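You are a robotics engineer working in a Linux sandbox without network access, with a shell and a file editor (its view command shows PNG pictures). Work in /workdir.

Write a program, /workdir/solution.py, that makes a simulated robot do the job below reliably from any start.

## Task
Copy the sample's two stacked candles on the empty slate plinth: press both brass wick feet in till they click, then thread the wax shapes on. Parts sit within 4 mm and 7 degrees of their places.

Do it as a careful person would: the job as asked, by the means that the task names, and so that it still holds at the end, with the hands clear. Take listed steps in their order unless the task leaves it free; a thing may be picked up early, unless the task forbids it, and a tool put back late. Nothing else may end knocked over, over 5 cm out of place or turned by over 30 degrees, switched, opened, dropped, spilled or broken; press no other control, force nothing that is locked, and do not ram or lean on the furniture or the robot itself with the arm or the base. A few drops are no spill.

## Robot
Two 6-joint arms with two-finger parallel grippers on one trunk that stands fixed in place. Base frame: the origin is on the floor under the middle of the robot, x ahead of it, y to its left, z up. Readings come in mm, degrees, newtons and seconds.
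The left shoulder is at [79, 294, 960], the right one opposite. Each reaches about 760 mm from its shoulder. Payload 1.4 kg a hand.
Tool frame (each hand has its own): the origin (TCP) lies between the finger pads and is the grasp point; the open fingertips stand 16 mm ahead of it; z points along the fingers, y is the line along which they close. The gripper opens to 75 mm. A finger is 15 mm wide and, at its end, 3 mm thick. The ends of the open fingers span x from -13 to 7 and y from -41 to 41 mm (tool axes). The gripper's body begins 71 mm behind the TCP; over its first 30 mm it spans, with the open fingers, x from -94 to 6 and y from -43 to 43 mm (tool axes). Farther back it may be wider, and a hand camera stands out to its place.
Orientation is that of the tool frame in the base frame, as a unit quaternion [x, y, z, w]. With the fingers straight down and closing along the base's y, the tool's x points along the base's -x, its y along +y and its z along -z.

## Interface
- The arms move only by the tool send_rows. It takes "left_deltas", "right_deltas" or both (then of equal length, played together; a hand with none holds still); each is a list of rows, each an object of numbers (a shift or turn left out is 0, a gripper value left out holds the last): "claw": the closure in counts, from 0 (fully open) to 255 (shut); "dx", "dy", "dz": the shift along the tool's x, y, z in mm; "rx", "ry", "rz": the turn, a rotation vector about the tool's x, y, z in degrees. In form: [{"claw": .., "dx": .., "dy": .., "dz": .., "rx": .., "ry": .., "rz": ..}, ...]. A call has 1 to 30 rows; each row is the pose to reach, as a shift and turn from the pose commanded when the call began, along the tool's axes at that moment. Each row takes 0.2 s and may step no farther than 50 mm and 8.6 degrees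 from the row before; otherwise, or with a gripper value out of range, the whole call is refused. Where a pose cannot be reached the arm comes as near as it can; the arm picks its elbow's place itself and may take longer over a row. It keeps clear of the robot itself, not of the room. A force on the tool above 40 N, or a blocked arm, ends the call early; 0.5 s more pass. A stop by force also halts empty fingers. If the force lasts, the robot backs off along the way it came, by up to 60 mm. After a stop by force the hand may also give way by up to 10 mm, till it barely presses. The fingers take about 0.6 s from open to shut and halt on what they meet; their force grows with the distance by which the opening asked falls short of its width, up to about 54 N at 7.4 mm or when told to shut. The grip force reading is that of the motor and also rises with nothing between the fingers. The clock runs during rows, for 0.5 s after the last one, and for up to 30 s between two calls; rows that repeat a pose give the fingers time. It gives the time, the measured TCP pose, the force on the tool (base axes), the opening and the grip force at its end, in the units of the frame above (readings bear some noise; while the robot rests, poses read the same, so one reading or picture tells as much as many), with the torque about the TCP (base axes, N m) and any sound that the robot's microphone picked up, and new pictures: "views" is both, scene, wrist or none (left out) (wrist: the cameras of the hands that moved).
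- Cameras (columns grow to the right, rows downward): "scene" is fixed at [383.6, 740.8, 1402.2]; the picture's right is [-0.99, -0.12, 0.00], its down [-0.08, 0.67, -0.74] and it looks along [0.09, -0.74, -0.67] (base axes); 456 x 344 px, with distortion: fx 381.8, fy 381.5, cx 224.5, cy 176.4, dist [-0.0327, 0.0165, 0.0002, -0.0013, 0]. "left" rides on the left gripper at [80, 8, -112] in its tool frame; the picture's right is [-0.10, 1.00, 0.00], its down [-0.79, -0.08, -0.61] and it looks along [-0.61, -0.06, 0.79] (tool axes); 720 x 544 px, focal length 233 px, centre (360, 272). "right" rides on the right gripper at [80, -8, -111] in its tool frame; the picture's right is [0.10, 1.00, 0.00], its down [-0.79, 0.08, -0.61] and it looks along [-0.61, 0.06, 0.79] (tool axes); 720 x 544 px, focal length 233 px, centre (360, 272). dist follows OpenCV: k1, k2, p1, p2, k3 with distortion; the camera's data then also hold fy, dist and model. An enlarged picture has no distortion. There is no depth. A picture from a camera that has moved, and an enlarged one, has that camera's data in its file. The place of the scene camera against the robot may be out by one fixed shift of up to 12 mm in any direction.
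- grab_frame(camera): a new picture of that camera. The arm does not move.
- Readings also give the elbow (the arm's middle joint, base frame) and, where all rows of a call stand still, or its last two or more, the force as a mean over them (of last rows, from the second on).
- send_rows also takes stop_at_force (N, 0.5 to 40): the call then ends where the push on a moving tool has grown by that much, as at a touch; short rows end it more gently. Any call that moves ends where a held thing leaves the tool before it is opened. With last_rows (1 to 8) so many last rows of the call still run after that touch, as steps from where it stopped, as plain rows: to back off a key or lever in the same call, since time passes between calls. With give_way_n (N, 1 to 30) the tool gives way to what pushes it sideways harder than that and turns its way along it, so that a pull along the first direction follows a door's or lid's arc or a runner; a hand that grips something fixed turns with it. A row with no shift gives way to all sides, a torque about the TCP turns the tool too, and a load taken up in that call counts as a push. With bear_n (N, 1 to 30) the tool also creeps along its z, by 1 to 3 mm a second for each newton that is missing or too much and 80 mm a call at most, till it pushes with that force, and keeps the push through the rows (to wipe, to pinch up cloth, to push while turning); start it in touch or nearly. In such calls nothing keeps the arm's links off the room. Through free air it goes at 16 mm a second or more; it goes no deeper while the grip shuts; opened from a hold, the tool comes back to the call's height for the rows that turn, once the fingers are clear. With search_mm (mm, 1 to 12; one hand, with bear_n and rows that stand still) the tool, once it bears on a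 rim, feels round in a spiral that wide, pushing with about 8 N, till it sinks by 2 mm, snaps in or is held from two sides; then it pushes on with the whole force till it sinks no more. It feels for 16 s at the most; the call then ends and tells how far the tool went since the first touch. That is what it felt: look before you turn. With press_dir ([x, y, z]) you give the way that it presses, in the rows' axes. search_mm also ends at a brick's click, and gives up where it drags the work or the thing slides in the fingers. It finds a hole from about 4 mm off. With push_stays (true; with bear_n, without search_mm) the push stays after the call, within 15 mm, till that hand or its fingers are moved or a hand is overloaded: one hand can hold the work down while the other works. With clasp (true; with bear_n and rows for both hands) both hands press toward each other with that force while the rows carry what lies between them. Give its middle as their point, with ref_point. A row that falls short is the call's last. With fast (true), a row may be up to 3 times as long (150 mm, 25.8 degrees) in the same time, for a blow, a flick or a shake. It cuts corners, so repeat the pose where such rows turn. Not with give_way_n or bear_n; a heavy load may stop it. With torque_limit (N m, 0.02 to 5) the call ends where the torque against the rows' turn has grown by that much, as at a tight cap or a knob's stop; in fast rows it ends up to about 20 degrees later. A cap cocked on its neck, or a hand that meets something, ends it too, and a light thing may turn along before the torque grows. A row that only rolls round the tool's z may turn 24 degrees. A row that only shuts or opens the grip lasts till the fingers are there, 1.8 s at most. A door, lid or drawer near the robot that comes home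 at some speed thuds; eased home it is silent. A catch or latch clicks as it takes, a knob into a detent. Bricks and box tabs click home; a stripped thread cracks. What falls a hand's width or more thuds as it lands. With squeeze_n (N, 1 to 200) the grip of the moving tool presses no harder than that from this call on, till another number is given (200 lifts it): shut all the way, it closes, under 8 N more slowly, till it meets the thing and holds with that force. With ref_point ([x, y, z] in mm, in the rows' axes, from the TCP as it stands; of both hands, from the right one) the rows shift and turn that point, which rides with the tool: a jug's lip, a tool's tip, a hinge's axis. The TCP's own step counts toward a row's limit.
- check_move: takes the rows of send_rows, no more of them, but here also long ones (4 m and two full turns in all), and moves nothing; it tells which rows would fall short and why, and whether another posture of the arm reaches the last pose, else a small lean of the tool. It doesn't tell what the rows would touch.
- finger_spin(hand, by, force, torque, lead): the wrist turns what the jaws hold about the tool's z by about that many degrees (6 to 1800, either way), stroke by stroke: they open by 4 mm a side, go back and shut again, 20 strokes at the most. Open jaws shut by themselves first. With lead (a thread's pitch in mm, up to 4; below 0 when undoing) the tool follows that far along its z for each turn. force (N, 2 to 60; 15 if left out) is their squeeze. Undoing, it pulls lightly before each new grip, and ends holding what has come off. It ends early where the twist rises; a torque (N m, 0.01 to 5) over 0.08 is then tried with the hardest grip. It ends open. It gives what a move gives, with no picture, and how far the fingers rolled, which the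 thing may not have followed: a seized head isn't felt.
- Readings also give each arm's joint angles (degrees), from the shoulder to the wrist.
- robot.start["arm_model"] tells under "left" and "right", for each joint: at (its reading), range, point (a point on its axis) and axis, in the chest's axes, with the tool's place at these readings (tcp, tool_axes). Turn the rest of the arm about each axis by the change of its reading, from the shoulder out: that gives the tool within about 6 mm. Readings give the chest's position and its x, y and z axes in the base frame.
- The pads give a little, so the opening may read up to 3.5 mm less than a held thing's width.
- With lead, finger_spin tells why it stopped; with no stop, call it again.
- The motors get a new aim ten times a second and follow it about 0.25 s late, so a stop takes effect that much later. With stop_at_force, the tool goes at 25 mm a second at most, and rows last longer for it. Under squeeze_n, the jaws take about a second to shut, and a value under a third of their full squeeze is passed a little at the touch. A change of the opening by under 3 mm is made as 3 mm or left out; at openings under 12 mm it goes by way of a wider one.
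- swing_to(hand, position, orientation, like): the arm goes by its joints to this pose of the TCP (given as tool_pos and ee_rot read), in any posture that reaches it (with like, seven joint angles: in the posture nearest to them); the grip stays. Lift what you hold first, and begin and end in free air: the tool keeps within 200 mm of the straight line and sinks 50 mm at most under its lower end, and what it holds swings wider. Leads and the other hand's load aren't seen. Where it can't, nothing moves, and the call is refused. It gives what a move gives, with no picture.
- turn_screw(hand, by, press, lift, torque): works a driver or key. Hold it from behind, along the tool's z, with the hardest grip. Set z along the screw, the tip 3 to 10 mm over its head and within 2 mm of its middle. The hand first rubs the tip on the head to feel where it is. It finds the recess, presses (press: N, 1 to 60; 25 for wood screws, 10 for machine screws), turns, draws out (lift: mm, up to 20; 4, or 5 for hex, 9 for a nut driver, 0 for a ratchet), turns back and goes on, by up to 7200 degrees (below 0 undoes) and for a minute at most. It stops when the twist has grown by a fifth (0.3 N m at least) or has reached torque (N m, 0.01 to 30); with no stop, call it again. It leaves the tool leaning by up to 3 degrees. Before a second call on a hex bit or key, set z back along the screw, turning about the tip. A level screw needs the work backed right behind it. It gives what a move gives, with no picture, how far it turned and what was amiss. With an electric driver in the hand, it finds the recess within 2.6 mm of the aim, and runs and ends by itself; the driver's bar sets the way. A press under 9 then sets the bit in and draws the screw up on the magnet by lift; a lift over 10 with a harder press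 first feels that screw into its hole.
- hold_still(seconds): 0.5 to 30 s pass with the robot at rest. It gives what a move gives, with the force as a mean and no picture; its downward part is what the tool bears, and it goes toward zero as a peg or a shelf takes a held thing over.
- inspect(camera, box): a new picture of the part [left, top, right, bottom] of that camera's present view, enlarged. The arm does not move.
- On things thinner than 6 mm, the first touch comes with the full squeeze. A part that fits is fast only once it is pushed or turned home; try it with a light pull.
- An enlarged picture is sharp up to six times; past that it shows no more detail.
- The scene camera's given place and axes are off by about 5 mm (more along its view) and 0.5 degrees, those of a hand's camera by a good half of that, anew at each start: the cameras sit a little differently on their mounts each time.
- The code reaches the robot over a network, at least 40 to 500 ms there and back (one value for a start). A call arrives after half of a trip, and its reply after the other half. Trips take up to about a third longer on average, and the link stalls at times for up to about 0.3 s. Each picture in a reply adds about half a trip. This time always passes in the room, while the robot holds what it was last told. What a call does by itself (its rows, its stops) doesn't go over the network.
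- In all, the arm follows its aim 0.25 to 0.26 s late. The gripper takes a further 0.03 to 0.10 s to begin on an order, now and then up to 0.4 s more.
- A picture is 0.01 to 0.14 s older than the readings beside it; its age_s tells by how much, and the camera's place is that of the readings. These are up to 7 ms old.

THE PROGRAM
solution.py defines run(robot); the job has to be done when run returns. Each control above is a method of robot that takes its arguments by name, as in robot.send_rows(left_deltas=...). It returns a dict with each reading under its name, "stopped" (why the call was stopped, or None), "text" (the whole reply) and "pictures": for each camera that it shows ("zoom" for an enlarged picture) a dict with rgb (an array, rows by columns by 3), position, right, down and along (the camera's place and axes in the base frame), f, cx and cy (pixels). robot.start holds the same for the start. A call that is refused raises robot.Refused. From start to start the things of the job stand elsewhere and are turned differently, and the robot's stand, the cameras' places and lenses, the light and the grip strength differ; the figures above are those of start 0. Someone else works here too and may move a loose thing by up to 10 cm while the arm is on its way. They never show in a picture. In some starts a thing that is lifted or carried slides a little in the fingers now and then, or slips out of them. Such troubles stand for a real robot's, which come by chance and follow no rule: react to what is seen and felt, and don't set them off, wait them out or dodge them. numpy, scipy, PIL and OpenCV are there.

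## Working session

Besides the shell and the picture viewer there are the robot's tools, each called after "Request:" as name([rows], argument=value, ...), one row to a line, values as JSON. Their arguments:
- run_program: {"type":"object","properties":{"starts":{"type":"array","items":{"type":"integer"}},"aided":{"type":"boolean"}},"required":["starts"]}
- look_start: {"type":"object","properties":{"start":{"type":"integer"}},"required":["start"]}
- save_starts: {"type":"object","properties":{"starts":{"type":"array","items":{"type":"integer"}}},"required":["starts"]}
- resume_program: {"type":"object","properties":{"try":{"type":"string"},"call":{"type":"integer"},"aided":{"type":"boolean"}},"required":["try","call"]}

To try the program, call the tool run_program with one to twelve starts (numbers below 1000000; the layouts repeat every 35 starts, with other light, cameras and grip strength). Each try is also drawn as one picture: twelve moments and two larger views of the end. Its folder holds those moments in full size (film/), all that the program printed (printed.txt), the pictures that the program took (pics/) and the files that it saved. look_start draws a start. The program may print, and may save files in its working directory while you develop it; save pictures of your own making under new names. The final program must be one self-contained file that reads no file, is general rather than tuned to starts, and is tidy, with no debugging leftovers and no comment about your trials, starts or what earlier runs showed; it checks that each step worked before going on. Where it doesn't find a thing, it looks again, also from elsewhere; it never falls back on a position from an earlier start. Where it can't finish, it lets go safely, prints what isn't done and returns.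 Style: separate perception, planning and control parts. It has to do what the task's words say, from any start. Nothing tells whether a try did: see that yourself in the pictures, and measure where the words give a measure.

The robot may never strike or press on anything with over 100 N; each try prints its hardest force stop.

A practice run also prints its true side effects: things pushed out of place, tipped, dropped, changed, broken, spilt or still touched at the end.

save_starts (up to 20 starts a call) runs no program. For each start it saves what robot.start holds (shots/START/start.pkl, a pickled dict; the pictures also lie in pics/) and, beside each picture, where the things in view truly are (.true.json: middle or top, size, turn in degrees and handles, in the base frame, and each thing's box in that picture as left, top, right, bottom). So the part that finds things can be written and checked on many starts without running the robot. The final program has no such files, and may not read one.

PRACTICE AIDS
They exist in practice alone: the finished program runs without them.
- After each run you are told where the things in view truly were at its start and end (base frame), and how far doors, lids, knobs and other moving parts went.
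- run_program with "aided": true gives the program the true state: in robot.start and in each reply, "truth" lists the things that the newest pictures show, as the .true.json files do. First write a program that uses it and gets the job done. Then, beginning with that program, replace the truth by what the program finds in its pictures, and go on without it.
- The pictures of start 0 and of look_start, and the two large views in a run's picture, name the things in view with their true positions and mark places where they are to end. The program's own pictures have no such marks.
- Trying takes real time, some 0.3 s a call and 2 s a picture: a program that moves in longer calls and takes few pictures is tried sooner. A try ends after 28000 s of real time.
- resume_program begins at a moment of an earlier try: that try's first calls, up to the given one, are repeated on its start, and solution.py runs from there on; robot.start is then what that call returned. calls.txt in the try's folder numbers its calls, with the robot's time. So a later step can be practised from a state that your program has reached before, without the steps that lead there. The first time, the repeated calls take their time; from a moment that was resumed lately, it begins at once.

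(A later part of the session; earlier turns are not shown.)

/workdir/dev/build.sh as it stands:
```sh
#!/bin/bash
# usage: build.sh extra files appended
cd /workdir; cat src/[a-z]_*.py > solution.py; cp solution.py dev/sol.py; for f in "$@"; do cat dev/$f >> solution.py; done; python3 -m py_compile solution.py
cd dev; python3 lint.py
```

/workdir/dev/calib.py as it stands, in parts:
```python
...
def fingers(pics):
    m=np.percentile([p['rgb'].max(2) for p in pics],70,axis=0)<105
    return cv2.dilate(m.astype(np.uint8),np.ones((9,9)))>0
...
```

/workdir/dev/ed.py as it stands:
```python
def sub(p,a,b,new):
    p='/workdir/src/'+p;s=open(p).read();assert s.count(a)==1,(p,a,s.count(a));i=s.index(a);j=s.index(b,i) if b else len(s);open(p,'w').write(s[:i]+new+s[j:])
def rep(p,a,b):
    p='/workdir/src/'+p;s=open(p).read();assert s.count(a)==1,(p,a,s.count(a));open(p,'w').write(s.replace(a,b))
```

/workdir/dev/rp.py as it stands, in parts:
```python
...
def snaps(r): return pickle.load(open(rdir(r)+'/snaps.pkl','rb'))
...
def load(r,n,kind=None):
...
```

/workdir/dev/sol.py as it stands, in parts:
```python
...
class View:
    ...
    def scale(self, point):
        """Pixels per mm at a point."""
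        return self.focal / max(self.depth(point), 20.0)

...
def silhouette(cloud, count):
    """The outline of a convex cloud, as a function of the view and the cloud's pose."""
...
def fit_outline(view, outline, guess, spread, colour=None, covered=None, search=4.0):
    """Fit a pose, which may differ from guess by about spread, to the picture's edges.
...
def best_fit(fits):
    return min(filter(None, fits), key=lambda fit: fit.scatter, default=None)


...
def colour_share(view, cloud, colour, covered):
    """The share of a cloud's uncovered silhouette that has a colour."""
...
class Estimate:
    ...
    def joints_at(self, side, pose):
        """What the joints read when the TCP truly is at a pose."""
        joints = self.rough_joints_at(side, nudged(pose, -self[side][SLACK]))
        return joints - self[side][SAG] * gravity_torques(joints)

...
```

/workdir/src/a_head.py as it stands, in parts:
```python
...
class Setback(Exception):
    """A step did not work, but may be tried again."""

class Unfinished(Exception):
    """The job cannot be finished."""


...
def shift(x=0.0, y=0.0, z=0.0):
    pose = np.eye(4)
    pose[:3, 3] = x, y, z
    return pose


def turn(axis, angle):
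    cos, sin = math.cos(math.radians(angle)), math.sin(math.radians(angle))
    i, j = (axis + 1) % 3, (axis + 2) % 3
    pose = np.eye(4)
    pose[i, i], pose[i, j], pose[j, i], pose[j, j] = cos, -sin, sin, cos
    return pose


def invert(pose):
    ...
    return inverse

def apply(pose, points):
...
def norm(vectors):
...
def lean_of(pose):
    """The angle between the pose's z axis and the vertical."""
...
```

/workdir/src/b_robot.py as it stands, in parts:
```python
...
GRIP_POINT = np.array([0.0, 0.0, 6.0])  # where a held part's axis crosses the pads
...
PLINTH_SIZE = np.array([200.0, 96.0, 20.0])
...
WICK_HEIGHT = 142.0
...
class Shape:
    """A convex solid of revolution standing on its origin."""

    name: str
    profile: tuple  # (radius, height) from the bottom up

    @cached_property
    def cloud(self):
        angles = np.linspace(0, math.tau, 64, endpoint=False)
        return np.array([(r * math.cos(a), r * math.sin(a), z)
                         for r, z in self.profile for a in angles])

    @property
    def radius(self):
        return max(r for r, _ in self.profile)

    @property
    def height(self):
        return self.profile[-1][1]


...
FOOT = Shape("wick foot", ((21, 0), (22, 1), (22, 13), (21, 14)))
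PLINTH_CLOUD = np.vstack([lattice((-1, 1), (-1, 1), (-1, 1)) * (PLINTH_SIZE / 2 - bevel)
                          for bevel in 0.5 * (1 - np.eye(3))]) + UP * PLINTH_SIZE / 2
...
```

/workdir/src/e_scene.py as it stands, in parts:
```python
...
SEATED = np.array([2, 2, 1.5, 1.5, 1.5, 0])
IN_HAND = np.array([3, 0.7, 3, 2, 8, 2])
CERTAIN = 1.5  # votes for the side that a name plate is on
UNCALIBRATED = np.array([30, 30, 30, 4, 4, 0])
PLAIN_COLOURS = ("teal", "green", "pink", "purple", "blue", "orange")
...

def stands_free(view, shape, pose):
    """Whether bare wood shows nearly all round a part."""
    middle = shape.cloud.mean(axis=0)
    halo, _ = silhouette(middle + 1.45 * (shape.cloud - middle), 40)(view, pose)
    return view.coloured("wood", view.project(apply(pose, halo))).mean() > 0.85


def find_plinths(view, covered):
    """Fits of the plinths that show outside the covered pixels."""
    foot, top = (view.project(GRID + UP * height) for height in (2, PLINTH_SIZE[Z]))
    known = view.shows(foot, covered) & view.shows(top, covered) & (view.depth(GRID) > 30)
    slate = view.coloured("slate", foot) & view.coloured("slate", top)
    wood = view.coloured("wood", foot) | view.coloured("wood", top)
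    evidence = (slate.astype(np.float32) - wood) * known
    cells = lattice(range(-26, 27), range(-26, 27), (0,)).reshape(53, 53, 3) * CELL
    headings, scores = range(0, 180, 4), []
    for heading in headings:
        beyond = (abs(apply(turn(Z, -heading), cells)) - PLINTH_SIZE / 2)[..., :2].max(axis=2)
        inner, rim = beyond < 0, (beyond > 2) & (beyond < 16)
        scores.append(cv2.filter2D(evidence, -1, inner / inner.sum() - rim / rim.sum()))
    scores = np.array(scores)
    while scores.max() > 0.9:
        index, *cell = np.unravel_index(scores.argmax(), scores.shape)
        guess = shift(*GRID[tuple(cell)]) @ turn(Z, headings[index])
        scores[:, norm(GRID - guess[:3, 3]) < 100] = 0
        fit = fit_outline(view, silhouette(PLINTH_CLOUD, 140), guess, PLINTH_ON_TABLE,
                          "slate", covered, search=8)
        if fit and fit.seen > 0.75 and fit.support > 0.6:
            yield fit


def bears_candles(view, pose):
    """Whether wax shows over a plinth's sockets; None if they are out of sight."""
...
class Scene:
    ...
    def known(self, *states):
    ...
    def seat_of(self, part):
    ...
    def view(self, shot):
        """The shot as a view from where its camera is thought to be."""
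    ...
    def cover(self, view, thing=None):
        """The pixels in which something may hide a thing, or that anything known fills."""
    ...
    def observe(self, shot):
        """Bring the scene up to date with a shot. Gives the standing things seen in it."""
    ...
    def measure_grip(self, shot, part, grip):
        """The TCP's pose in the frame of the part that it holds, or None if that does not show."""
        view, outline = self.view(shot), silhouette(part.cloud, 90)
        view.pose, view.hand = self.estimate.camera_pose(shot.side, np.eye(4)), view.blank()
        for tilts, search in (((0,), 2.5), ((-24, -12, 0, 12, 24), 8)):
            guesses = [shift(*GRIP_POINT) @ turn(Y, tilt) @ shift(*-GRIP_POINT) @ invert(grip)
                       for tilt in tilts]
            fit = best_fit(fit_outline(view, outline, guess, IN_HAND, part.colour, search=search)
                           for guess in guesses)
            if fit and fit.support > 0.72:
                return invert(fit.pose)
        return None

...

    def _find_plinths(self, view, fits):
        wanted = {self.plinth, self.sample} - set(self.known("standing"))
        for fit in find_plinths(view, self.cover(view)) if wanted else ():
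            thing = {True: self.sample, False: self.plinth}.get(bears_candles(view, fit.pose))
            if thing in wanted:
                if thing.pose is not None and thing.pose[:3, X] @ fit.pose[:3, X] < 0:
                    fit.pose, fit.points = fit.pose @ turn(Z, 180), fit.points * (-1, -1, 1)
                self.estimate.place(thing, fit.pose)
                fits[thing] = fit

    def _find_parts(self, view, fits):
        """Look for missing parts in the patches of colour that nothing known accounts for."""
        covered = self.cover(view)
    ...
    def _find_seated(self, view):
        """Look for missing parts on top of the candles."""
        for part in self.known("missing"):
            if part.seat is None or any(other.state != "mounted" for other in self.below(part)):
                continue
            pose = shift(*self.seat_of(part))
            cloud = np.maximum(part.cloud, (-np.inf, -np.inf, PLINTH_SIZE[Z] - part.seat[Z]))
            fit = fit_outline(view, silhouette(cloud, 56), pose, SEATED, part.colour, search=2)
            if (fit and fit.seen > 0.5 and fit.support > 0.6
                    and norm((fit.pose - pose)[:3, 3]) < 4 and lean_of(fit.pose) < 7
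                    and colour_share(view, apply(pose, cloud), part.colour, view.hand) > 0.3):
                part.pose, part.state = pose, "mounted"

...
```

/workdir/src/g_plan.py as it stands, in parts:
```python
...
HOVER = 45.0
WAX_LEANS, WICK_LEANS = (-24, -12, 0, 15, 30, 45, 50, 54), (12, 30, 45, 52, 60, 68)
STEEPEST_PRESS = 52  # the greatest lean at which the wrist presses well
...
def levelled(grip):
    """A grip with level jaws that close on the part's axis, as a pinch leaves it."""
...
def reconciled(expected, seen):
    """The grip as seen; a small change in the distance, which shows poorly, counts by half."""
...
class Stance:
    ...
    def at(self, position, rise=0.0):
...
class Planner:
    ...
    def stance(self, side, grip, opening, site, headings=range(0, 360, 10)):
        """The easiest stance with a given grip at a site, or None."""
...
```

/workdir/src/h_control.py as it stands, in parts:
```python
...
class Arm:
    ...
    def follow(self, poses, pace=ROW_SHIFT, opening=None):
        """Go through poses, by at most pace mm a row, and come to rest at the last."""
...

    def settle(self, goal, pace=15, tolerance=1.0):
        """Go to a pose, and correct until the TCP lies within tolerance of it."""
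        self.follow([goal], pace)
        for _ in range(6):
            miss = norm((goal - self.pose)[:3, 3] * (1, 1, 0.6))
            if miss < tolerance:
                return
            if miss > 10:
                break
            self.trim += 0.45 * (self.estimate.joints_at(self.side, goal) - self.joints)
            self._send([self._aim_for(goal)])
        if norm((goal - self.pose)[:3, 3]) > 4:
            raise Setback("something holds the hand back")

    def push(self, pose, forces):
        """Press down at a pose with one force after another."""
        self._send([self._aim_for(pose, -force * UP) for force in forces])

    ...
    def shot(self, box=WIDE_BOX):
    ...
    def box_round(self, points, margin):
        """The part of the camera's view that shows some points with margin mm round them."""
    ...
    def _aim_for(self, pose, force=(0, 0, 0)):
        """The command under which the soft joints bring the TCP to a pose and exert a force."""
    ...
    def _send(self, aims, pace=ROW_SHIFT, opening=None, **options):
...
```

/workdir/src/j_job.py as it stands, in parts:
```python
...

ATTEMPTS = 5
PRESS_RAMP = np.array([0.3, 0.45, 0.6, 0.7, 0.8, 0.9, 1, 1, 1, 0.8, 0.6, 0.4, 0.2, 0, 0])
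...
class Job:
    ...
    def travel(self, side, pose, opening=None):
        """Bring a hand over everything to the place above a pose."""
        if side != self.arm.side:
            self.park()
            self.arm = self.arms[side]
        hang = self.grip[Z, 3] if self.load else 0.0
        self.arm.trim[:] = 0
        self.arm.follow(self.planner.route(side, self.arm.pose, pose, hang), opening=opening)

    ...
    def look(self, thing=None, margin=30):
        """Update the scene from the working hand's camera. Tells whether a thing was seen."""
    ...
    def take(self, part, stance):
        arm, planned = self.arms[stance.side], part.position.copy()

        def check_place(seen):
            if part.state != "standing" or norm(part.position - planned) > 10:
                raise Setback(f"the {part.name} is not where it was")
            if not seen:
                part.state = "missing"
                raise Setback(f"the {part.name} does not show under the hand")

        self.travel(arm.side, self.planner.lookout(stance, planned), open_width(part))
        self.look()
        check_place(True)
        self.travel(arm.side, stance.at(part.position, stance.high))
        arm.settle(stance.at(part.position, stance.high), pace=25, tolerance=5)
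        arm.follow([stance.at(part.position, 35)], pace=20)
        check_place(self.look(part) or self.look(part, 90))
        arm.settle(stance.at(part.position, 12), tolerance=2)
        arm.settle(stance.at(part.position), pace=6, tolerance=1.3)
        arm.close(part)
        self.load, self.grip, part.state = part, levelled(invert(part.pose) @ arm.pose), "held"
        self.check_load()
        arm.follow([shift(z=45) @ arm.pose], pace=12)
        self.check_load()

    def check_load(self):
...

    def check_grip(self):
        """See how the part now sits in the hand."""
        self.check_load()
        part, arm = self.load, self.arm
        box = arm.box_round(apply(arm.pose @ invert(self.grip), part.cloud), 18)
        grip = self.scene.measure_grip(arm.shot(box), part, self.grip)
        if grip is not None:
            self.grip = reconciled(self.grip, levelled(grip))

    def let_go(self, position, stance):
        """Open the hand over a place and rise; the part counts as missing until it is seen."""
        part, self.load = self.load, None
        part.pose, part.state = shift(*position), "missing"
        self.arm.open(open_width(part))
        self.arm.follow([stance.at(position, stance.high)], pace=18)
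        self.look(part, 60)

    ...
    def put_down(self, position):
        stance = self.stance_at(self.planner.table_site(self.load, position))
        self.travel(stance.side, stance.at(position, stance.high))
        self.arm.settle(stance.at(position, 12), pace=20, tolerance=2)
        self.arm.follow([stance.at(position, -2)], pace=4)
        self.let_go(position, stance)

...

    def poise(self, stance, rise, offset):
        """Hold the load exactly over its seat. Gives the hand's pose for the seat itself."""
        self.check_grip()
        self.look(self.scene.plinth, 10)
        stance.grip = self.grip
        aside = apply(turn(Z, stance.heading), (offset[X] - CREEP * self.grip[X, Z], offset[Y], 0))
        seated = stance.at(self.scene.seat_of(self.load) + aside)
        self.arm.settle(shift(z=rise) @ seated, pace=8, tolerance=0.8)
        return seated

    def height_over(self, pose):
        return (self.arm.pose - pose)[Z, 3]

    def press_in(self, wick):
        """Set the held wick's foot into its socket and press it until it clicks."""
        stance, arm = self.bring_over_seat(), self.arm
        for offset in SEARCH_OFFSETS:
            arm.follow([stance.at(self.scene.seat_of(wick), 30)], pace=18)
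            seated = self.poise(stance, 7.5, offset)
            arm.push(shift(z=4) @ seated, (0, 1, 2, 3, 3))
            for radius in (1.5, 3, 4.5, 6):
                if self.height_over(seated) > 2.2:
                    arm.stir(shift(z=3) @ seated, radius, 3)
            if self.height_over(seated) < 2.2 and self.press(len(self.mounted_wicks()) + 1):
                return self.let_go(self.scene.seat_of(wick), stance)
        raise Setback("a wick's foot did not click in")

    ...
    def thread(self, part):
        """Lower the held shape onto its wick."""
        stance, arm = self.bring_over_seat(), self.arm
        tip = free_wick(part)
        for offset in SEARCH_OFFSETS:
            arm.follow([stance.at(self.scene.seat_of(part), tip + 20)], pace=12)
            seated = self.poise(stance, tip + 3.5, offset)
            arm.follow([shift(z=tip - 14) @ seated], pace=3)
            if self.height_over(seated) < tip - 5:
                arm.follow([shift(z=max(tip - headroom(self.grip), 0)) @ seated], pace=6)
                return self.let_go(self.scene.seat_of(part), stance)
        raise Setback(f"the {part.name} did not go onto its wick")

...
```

View /workdir/dev/a.png

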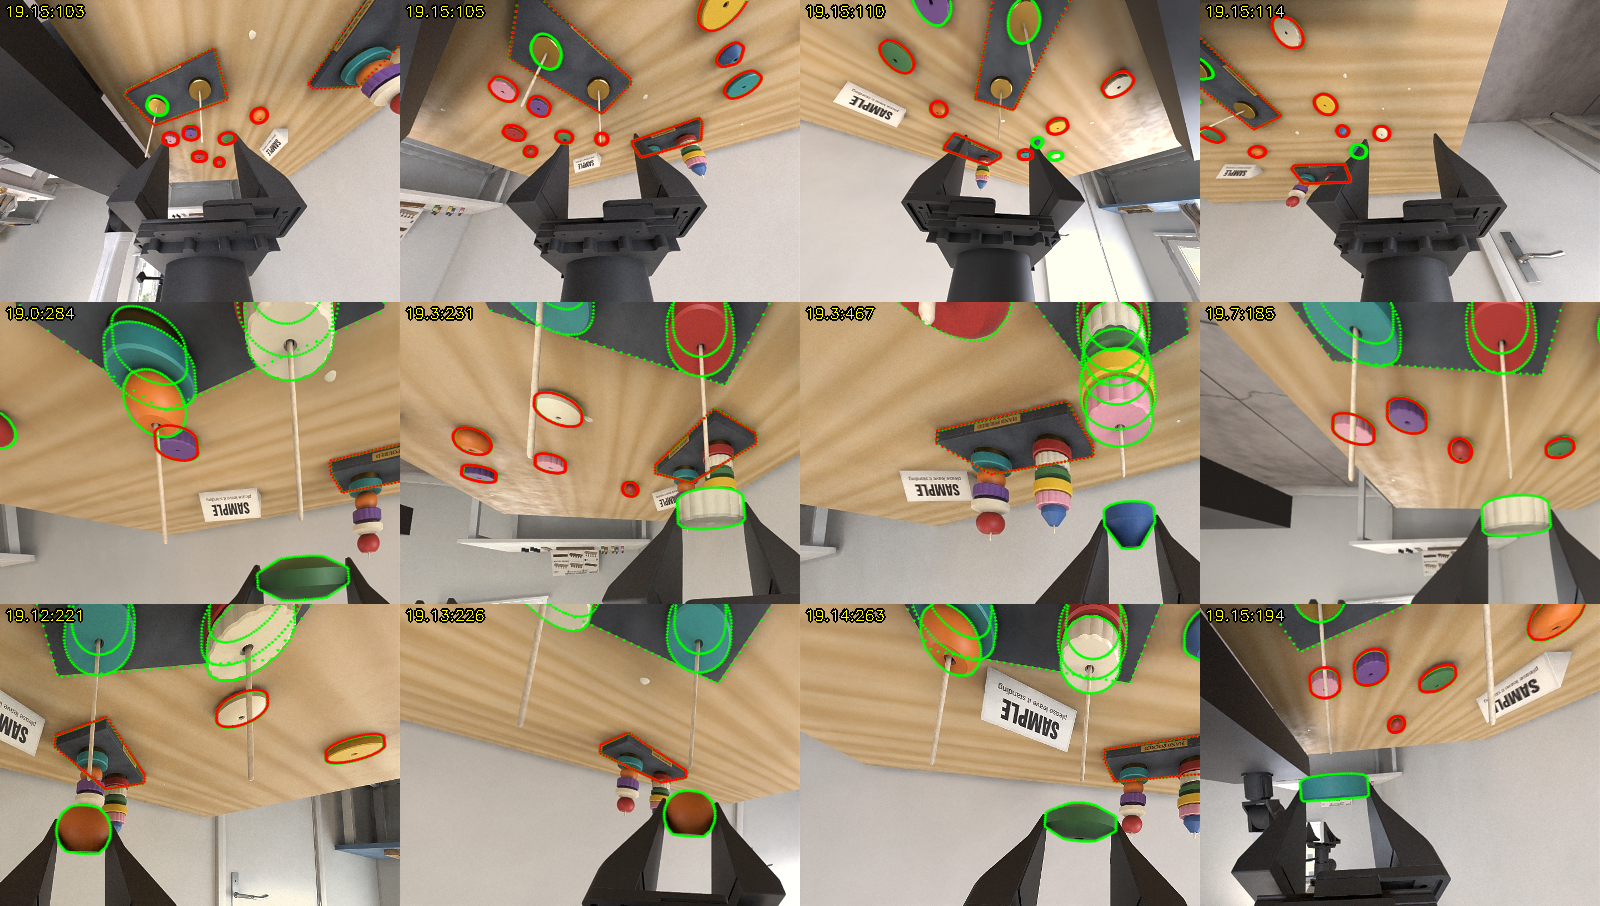

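```bash
cd /workdir/dev; cat > e.py <<'E'
from ed import *
rep('b_robot.py','''    @property
    def position(self):''','''    @property
    def height(self):
        return WICK_HEIGHT if self.shape is FOOT else self.cloud[:, Z].max()

    @property
    def position(self):''')
sub('e_scene.py','        for tilts, search in (((0,), 2.5)','            fit = best_fit(fit_outline(view, outline, guess, IN_HAND','''        for grips, tilts, search in (([grip], (0,), 2.5),
                                     (slid_grips(part, grip), (-24, -12, 0, 12, 24), 8)):
            guesses = [shift(*GRIP_POINT) @ turn(Y, tilt) @ shift(*-GRIP_POINT) @ invert(slid)
                       for slid, tilt in product(grips, tilts)]
''')
rep('e_scene.py','''def stands_free(view''','''def slid_grips(part, grip):
    """The grips that may come of a grip as the part slides down through the fingers."""
    farthest = max(part.height + 12 - grip[Z, 3], 1)
    return [shift(z=slide) @ grip for slide in np.arange(0, farthest, 9)]


def stands_free(view''')
sub('e_scene.py','    def _find_plinths(self','                if thing.pose is not None and','''    def _find_plinths(self, view, fits):
        """Look for missing plinths; where they were tells them apart, or else what they bear."""
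        wanted = {self.plinth, self.sample} - set(self.known("standing"))
        for fit in find_plinths(view, self.cover(view)) if wanted else ():
            moves = {thing: norm((fit.pose - thing.pose)[:3, 3])
                     for thing in (self.plinth, self.sample) if thing.pose is not None}
            thing = min(moves, key=moves.get, default=None)
            if thing is None or moves[thing] > FARTHEST_MOVE:
                candles = bears_candles(view, fit.pose) if fit.seen > 0.75 else None
                thing = {True: self.sample, False: self.plinth}.get(candles)
            if thing in wanted:
''')
rep('e_scene.py','if fit and fit.seen > 0.75 and fit.support > 0.6:\n            yield','if fit and fit.seen > 0.55 and fit.support > 0.6:\n            yield')
rep('e_scene.py','UNCALIBRATED =','FARTHEST_MOVE = 110.0  # of a thing that someone else shifts\nUNCALIBRATED =')
rep('g_plan.py','(-24, -12, 0, 15','(-26, -16, 0, 15')
sub('h_control.py','    def settle(','    def push(','''    def settle(self, goal, pace=15, tolerance=1.0):
        """Go to a pose, and correct until the TCP lies within tolerance of it."""
        self.follow([goal], pace)
        for _ in range(6):
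            miss = norm((goal - self.pose)[:3, 3] * (1, 1, 0.6))
            if miss < tolerance:
                return
            if miss > 12:
                break
            self.trim += 0.45 * (self.estimate.joints_at(self.side, goal) - self.joints)
            self._send([self._aim_for(goal)])
        if norm((goal - self.pose)[:3, 3]) > tolerance + 3:
            self.trim[:] = 0
            self.follow([self.pose])
            raise Blocked("something holds the hand back")

''')
rep('a_head.py','''class Unfinished(''','''class Blocked(Setback):
    """The hand, or what it holds, has met something."""


class Unfinished(''')
rep('j_job.py','ATTEMPTS = 5','ATTEMPTS = 12')
rep('j_job.py','hang = self.grip[Z, 3] if self.load else 0.0','hang = self.grip[Z, 3] + self.load.height / 5 if self.load else 0.0')
sub('j_job.py','    def check_grip(','    def let_go(','''    def check_grip(self, stance):
        """See how the part now sits in the hand, and suit a stance to that."""
        self.check_load()
        part, arm = self.load, self.arm
        places = [apply(arm.pose @ invert(slid), part.cloud) for slid in slid_grips(part, self.grip)]
        seen = self.scene.measure_grip(arm.shot(arm.box_round(np.vstack(places), 14)), part, self.grip)
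        if seen is not None:
            stance.grip = self.grip = reconciled(self.grip, levelled(seen))

''')
sub('j_job.py','        self.arm.settle(stance.at(position, 12), pace=20','        self.let_go(position, stance)','''        with suppress(Blocked):
            self.check_grip(stance)
            self.arm.settle(stance.at(position, 30), pace=20, tolerance=2)
            self.check_grip(stance)
            self.arm.follow([stance.at(position, -2)], pace=4)
''')
rep('j_job.py','''            self.check_load()
            if not self.look(plinth):''','''            self.check_grip(stance)
            if not self.look(plinth):''')
sub('j_job.py','    def poise(','        aside = apply','''    def poise(self, stance, rise, offset):
        """Hold the load exactly over its seat. Gives the hand's pose for the seat itself."""
        for _ in range(3):
            seat = self.scene.seat_of(self.load)
            hover = stance.at(seat, rise + 20)
            self.arm.follow([hover], pace=15)
            self.check_grip(stance)
            self.look(self.scene.plinth, 10)
            moved = norm(self.scene.seat_of(self.load) - seat)
            if self.scene.plinth.state == "missing" or moved > 20:
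                raise Setback("the plinth is not where it was")
            if moved < 3:
                break
''')
rep('j_job.py','            arm.follow([stance.at(self.scene.seat_of(wick), 30)], pace=18)\n','')
rep('j_job.py','            arm.follow([stance.at(self.scene.seat_of(part), tip + 20)], pace=12)\n','')
E
python3 e.py; ./build.sh w.py; python3 g1.py 19.11:57 19.9:55; cat > t3.py <<'E'
from rp import *
np.set_printoptions(precision=2,suppress=True,linewidth=200)
R=[]
for s in sys.argv[1:]:
  r='19.'+s;S=snaps(r)
  for (n,k) in S:
    if k=='observe' and 34<n<135:
        sc,sh,_=load(r,n,k)
        if any(p.state=='mounted' for p in sc.wax) or sc.wicks[0].seat is None: continue
        sc.observe(sh);v=sc.view(sh)
        for part in sc.wicks:
            pose=shift(*sc.seat_of(part));T=[t for t in sh.truth if 'wick' in t['name'] and norm(np.array(t['centre'])-pose[:3,3]-(0,0,71))<16 and t['centre'][2]<828]
            row=[int(s),n,len(T),v.scale(pose[:3,3])]
            for h in (5,13):
                cloud=np.maximum(part.cloud,(-np.inf,-np.inf,h));fit=fit_outline(v,silhouette(cloud,56),pose,SEATED,part.colour,search=2)
                row+=[fit.seen,fit.support,norm((fit.pose-pose)[:3,3]),lean_of(fit.pose),colour_share(v,apply(pose,cloud),part.colour,v.hand)] if fit else [0]*5
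            if row[4]>.5: R.append(row)
np.save(f'/tmp/t2_{sys.argv[1]}.npy',np.array(R))
E
export OMP_NUM_THREADS=1; python3 t3.py 0 1 3 7 8 9 & python3 t3.py 10 12 13 14 15; wait; python3 -c "
import numpy as np
np.set_printoptions(precision=2,suppress=True,linewidth=200)
R=np.vstack([np.load('/tmp/t2_0.npy'),np.load('/tmp/t2_10.npy')]);T=R[:,2]>0
for o in (4,9):
  ok=(R[:,o+1]>.6)&(R[:,o+2]<4)&(R[:,o+3]<7)&(R[:,o+4]>.3);print((ok&T).sum(),T.sum(),(ok&~T).sum(),(~T).sum())
print(R[ok!=T])"
```

```text
long 1685 101
long 1686 103
65 117 3 102
103 117 4 102
[[  0.   103.     1.     0.83   1.     0.86   2.3    2.77   0.47   1.     1.     4.38   0.93   0.4 ]
 [  7.    86.     1.     2.9    1.     0.77   1.     2.84   0.25   1.     0.91   0.74   0.79   0.12]
 [  7.   113.     1.     2.64   1.     0.93   8.33   6.26   0.28   1.     0.89   0.52   0.97   0.28]
 [  7.   113.     1.     2.59   1.     0.14   1.41   0.76   0.     1.     0.11   2.06   0.09   0.  ]
 [  7.   117.     1.     3.11   1.     0.88   6.75   7.7    0.08   1.     0.93   1.07   1.59   0.1 ]
 [  7.   117.     1.     3.06   1.     0.14   1.55   0.12   0.     1.     0.16   1.71   0.11   0.  ]
 [  7.   125.     1.     2.89   0.73   0.8    3.56   6.95   0.09   0.75   0.95   1.22   2.78   0.1 ]
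 [  7.   125.     1.     2.83   1.     0.25   4.51   0.43   0.     1.     0.21   4.53   0.5    0.  ]
 [ 12.   129.     1.     1.76   1.     0.2    2.42   1.03   0.     1.     0.2    1.87   0.35   0.  ]
 [ 12.   133.     1.     2.04   1.     0.21   1.29   1.05   0.     1.     0.2    1.16   0.32   0.  ]
 [ 13.    70.     0.     4.23   0.68   0.95   1.9    3.16   0.95   0.79   0.95   1.04   0.26   0.96]
 [ 13.    89.     0.     3.05   1.     0.82   1.22   1.7    0.92   1.     0.98   0.59   0.22   0.95]
 [ 13.   130.     0.     2.3    1.     0.88   4.13   1.74   0.93   1.     0.98   2.6    0.3    0.93]
 [ 13.   134.     0.     2.69   1.     0.86   3.12   2.31   0.9    1.     0.98   1.79   0.28   0.94]
 [ 14.   117.     1.     1.92   1.     0.55   1.93   0.39   0.6    1.     0.55   0.99   1.01   0.6 ]
 [ 14.   130.     1.     2.82   1.     0.27   3.45   2.27   0.     1.     0.23   4.3    1.34   0.  ]
 [ 15.    97.     1.     2.41   1.     0.84   7.93   7.52   0.96   1.     0.88   4.58   3.45   0.96]
 [ 15.   110.     1.     1.23   0.86   0.9    3.21   1.94   0.94   0.89   0.98   1.41   7.01   0.94]]
```

View /workdir/dev/a.png

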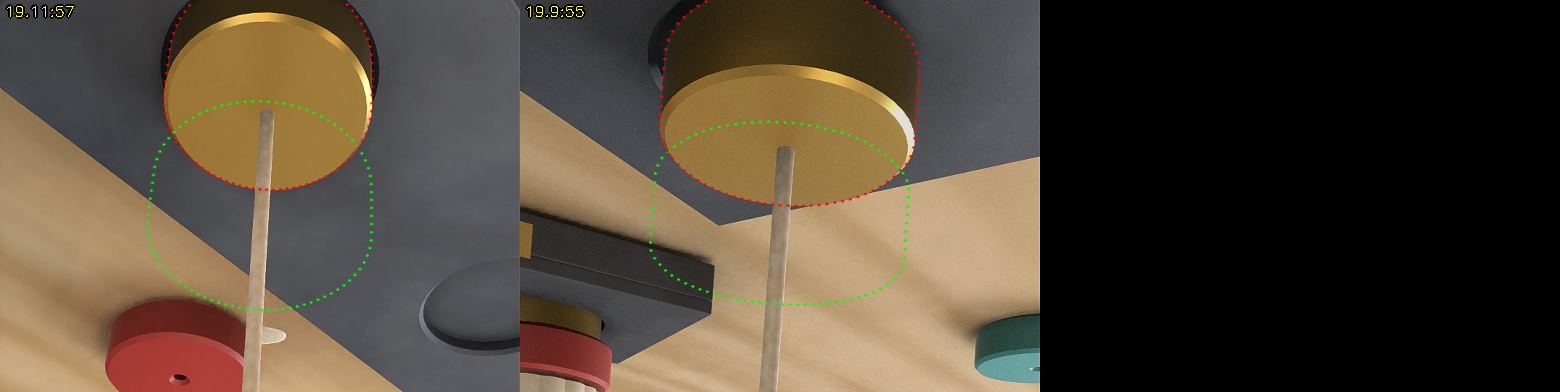

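```bash
cd /workdir/dev; cat > e.py <<'E'
from ed import *
rep('e_scene.py','cloud = np.maximum(part.cloud, (-np.inf, -np.inf, PLINTH_SIZE[Z] - part.seat[Z]))','cloud = FOOT_TOP if part.shape is FOOT else part.cloud')
rep('b_robot.py','PLINTH_CLOUD = np.vstack','FOOT_TOP = FOOT.cloud[FOOT.cloud[:, Z] > 10]\nPLINTH_CLOUD = np.vstack')
sub('j_job.py','        places = [apply','        if seen is not None','''        places = np.vstack([apply(arm.pose @ invert(grip), part.cloud)
                            for grip in slid_grips(part, self.grip)])
        seen = self.scene.measure_grip(arm.shot(arm.box_round(places, 14)), part, self.grip)
''')
E
python3 e.py; ./build.sh w.py; OMP_NUM_THREADS=1 python3 rr.py 19.1 | tail -5
```

```text
19.1 89 footed wick lean 30 [6.2 0.5 7.3] [4.5 0.5 8.7] tilt 4 1.4 P
mean [2.4 0.1 3.8 1.8 0.1 5. ] sd [3.8 0.4 3.5 2.8 0.3 3.7]
```

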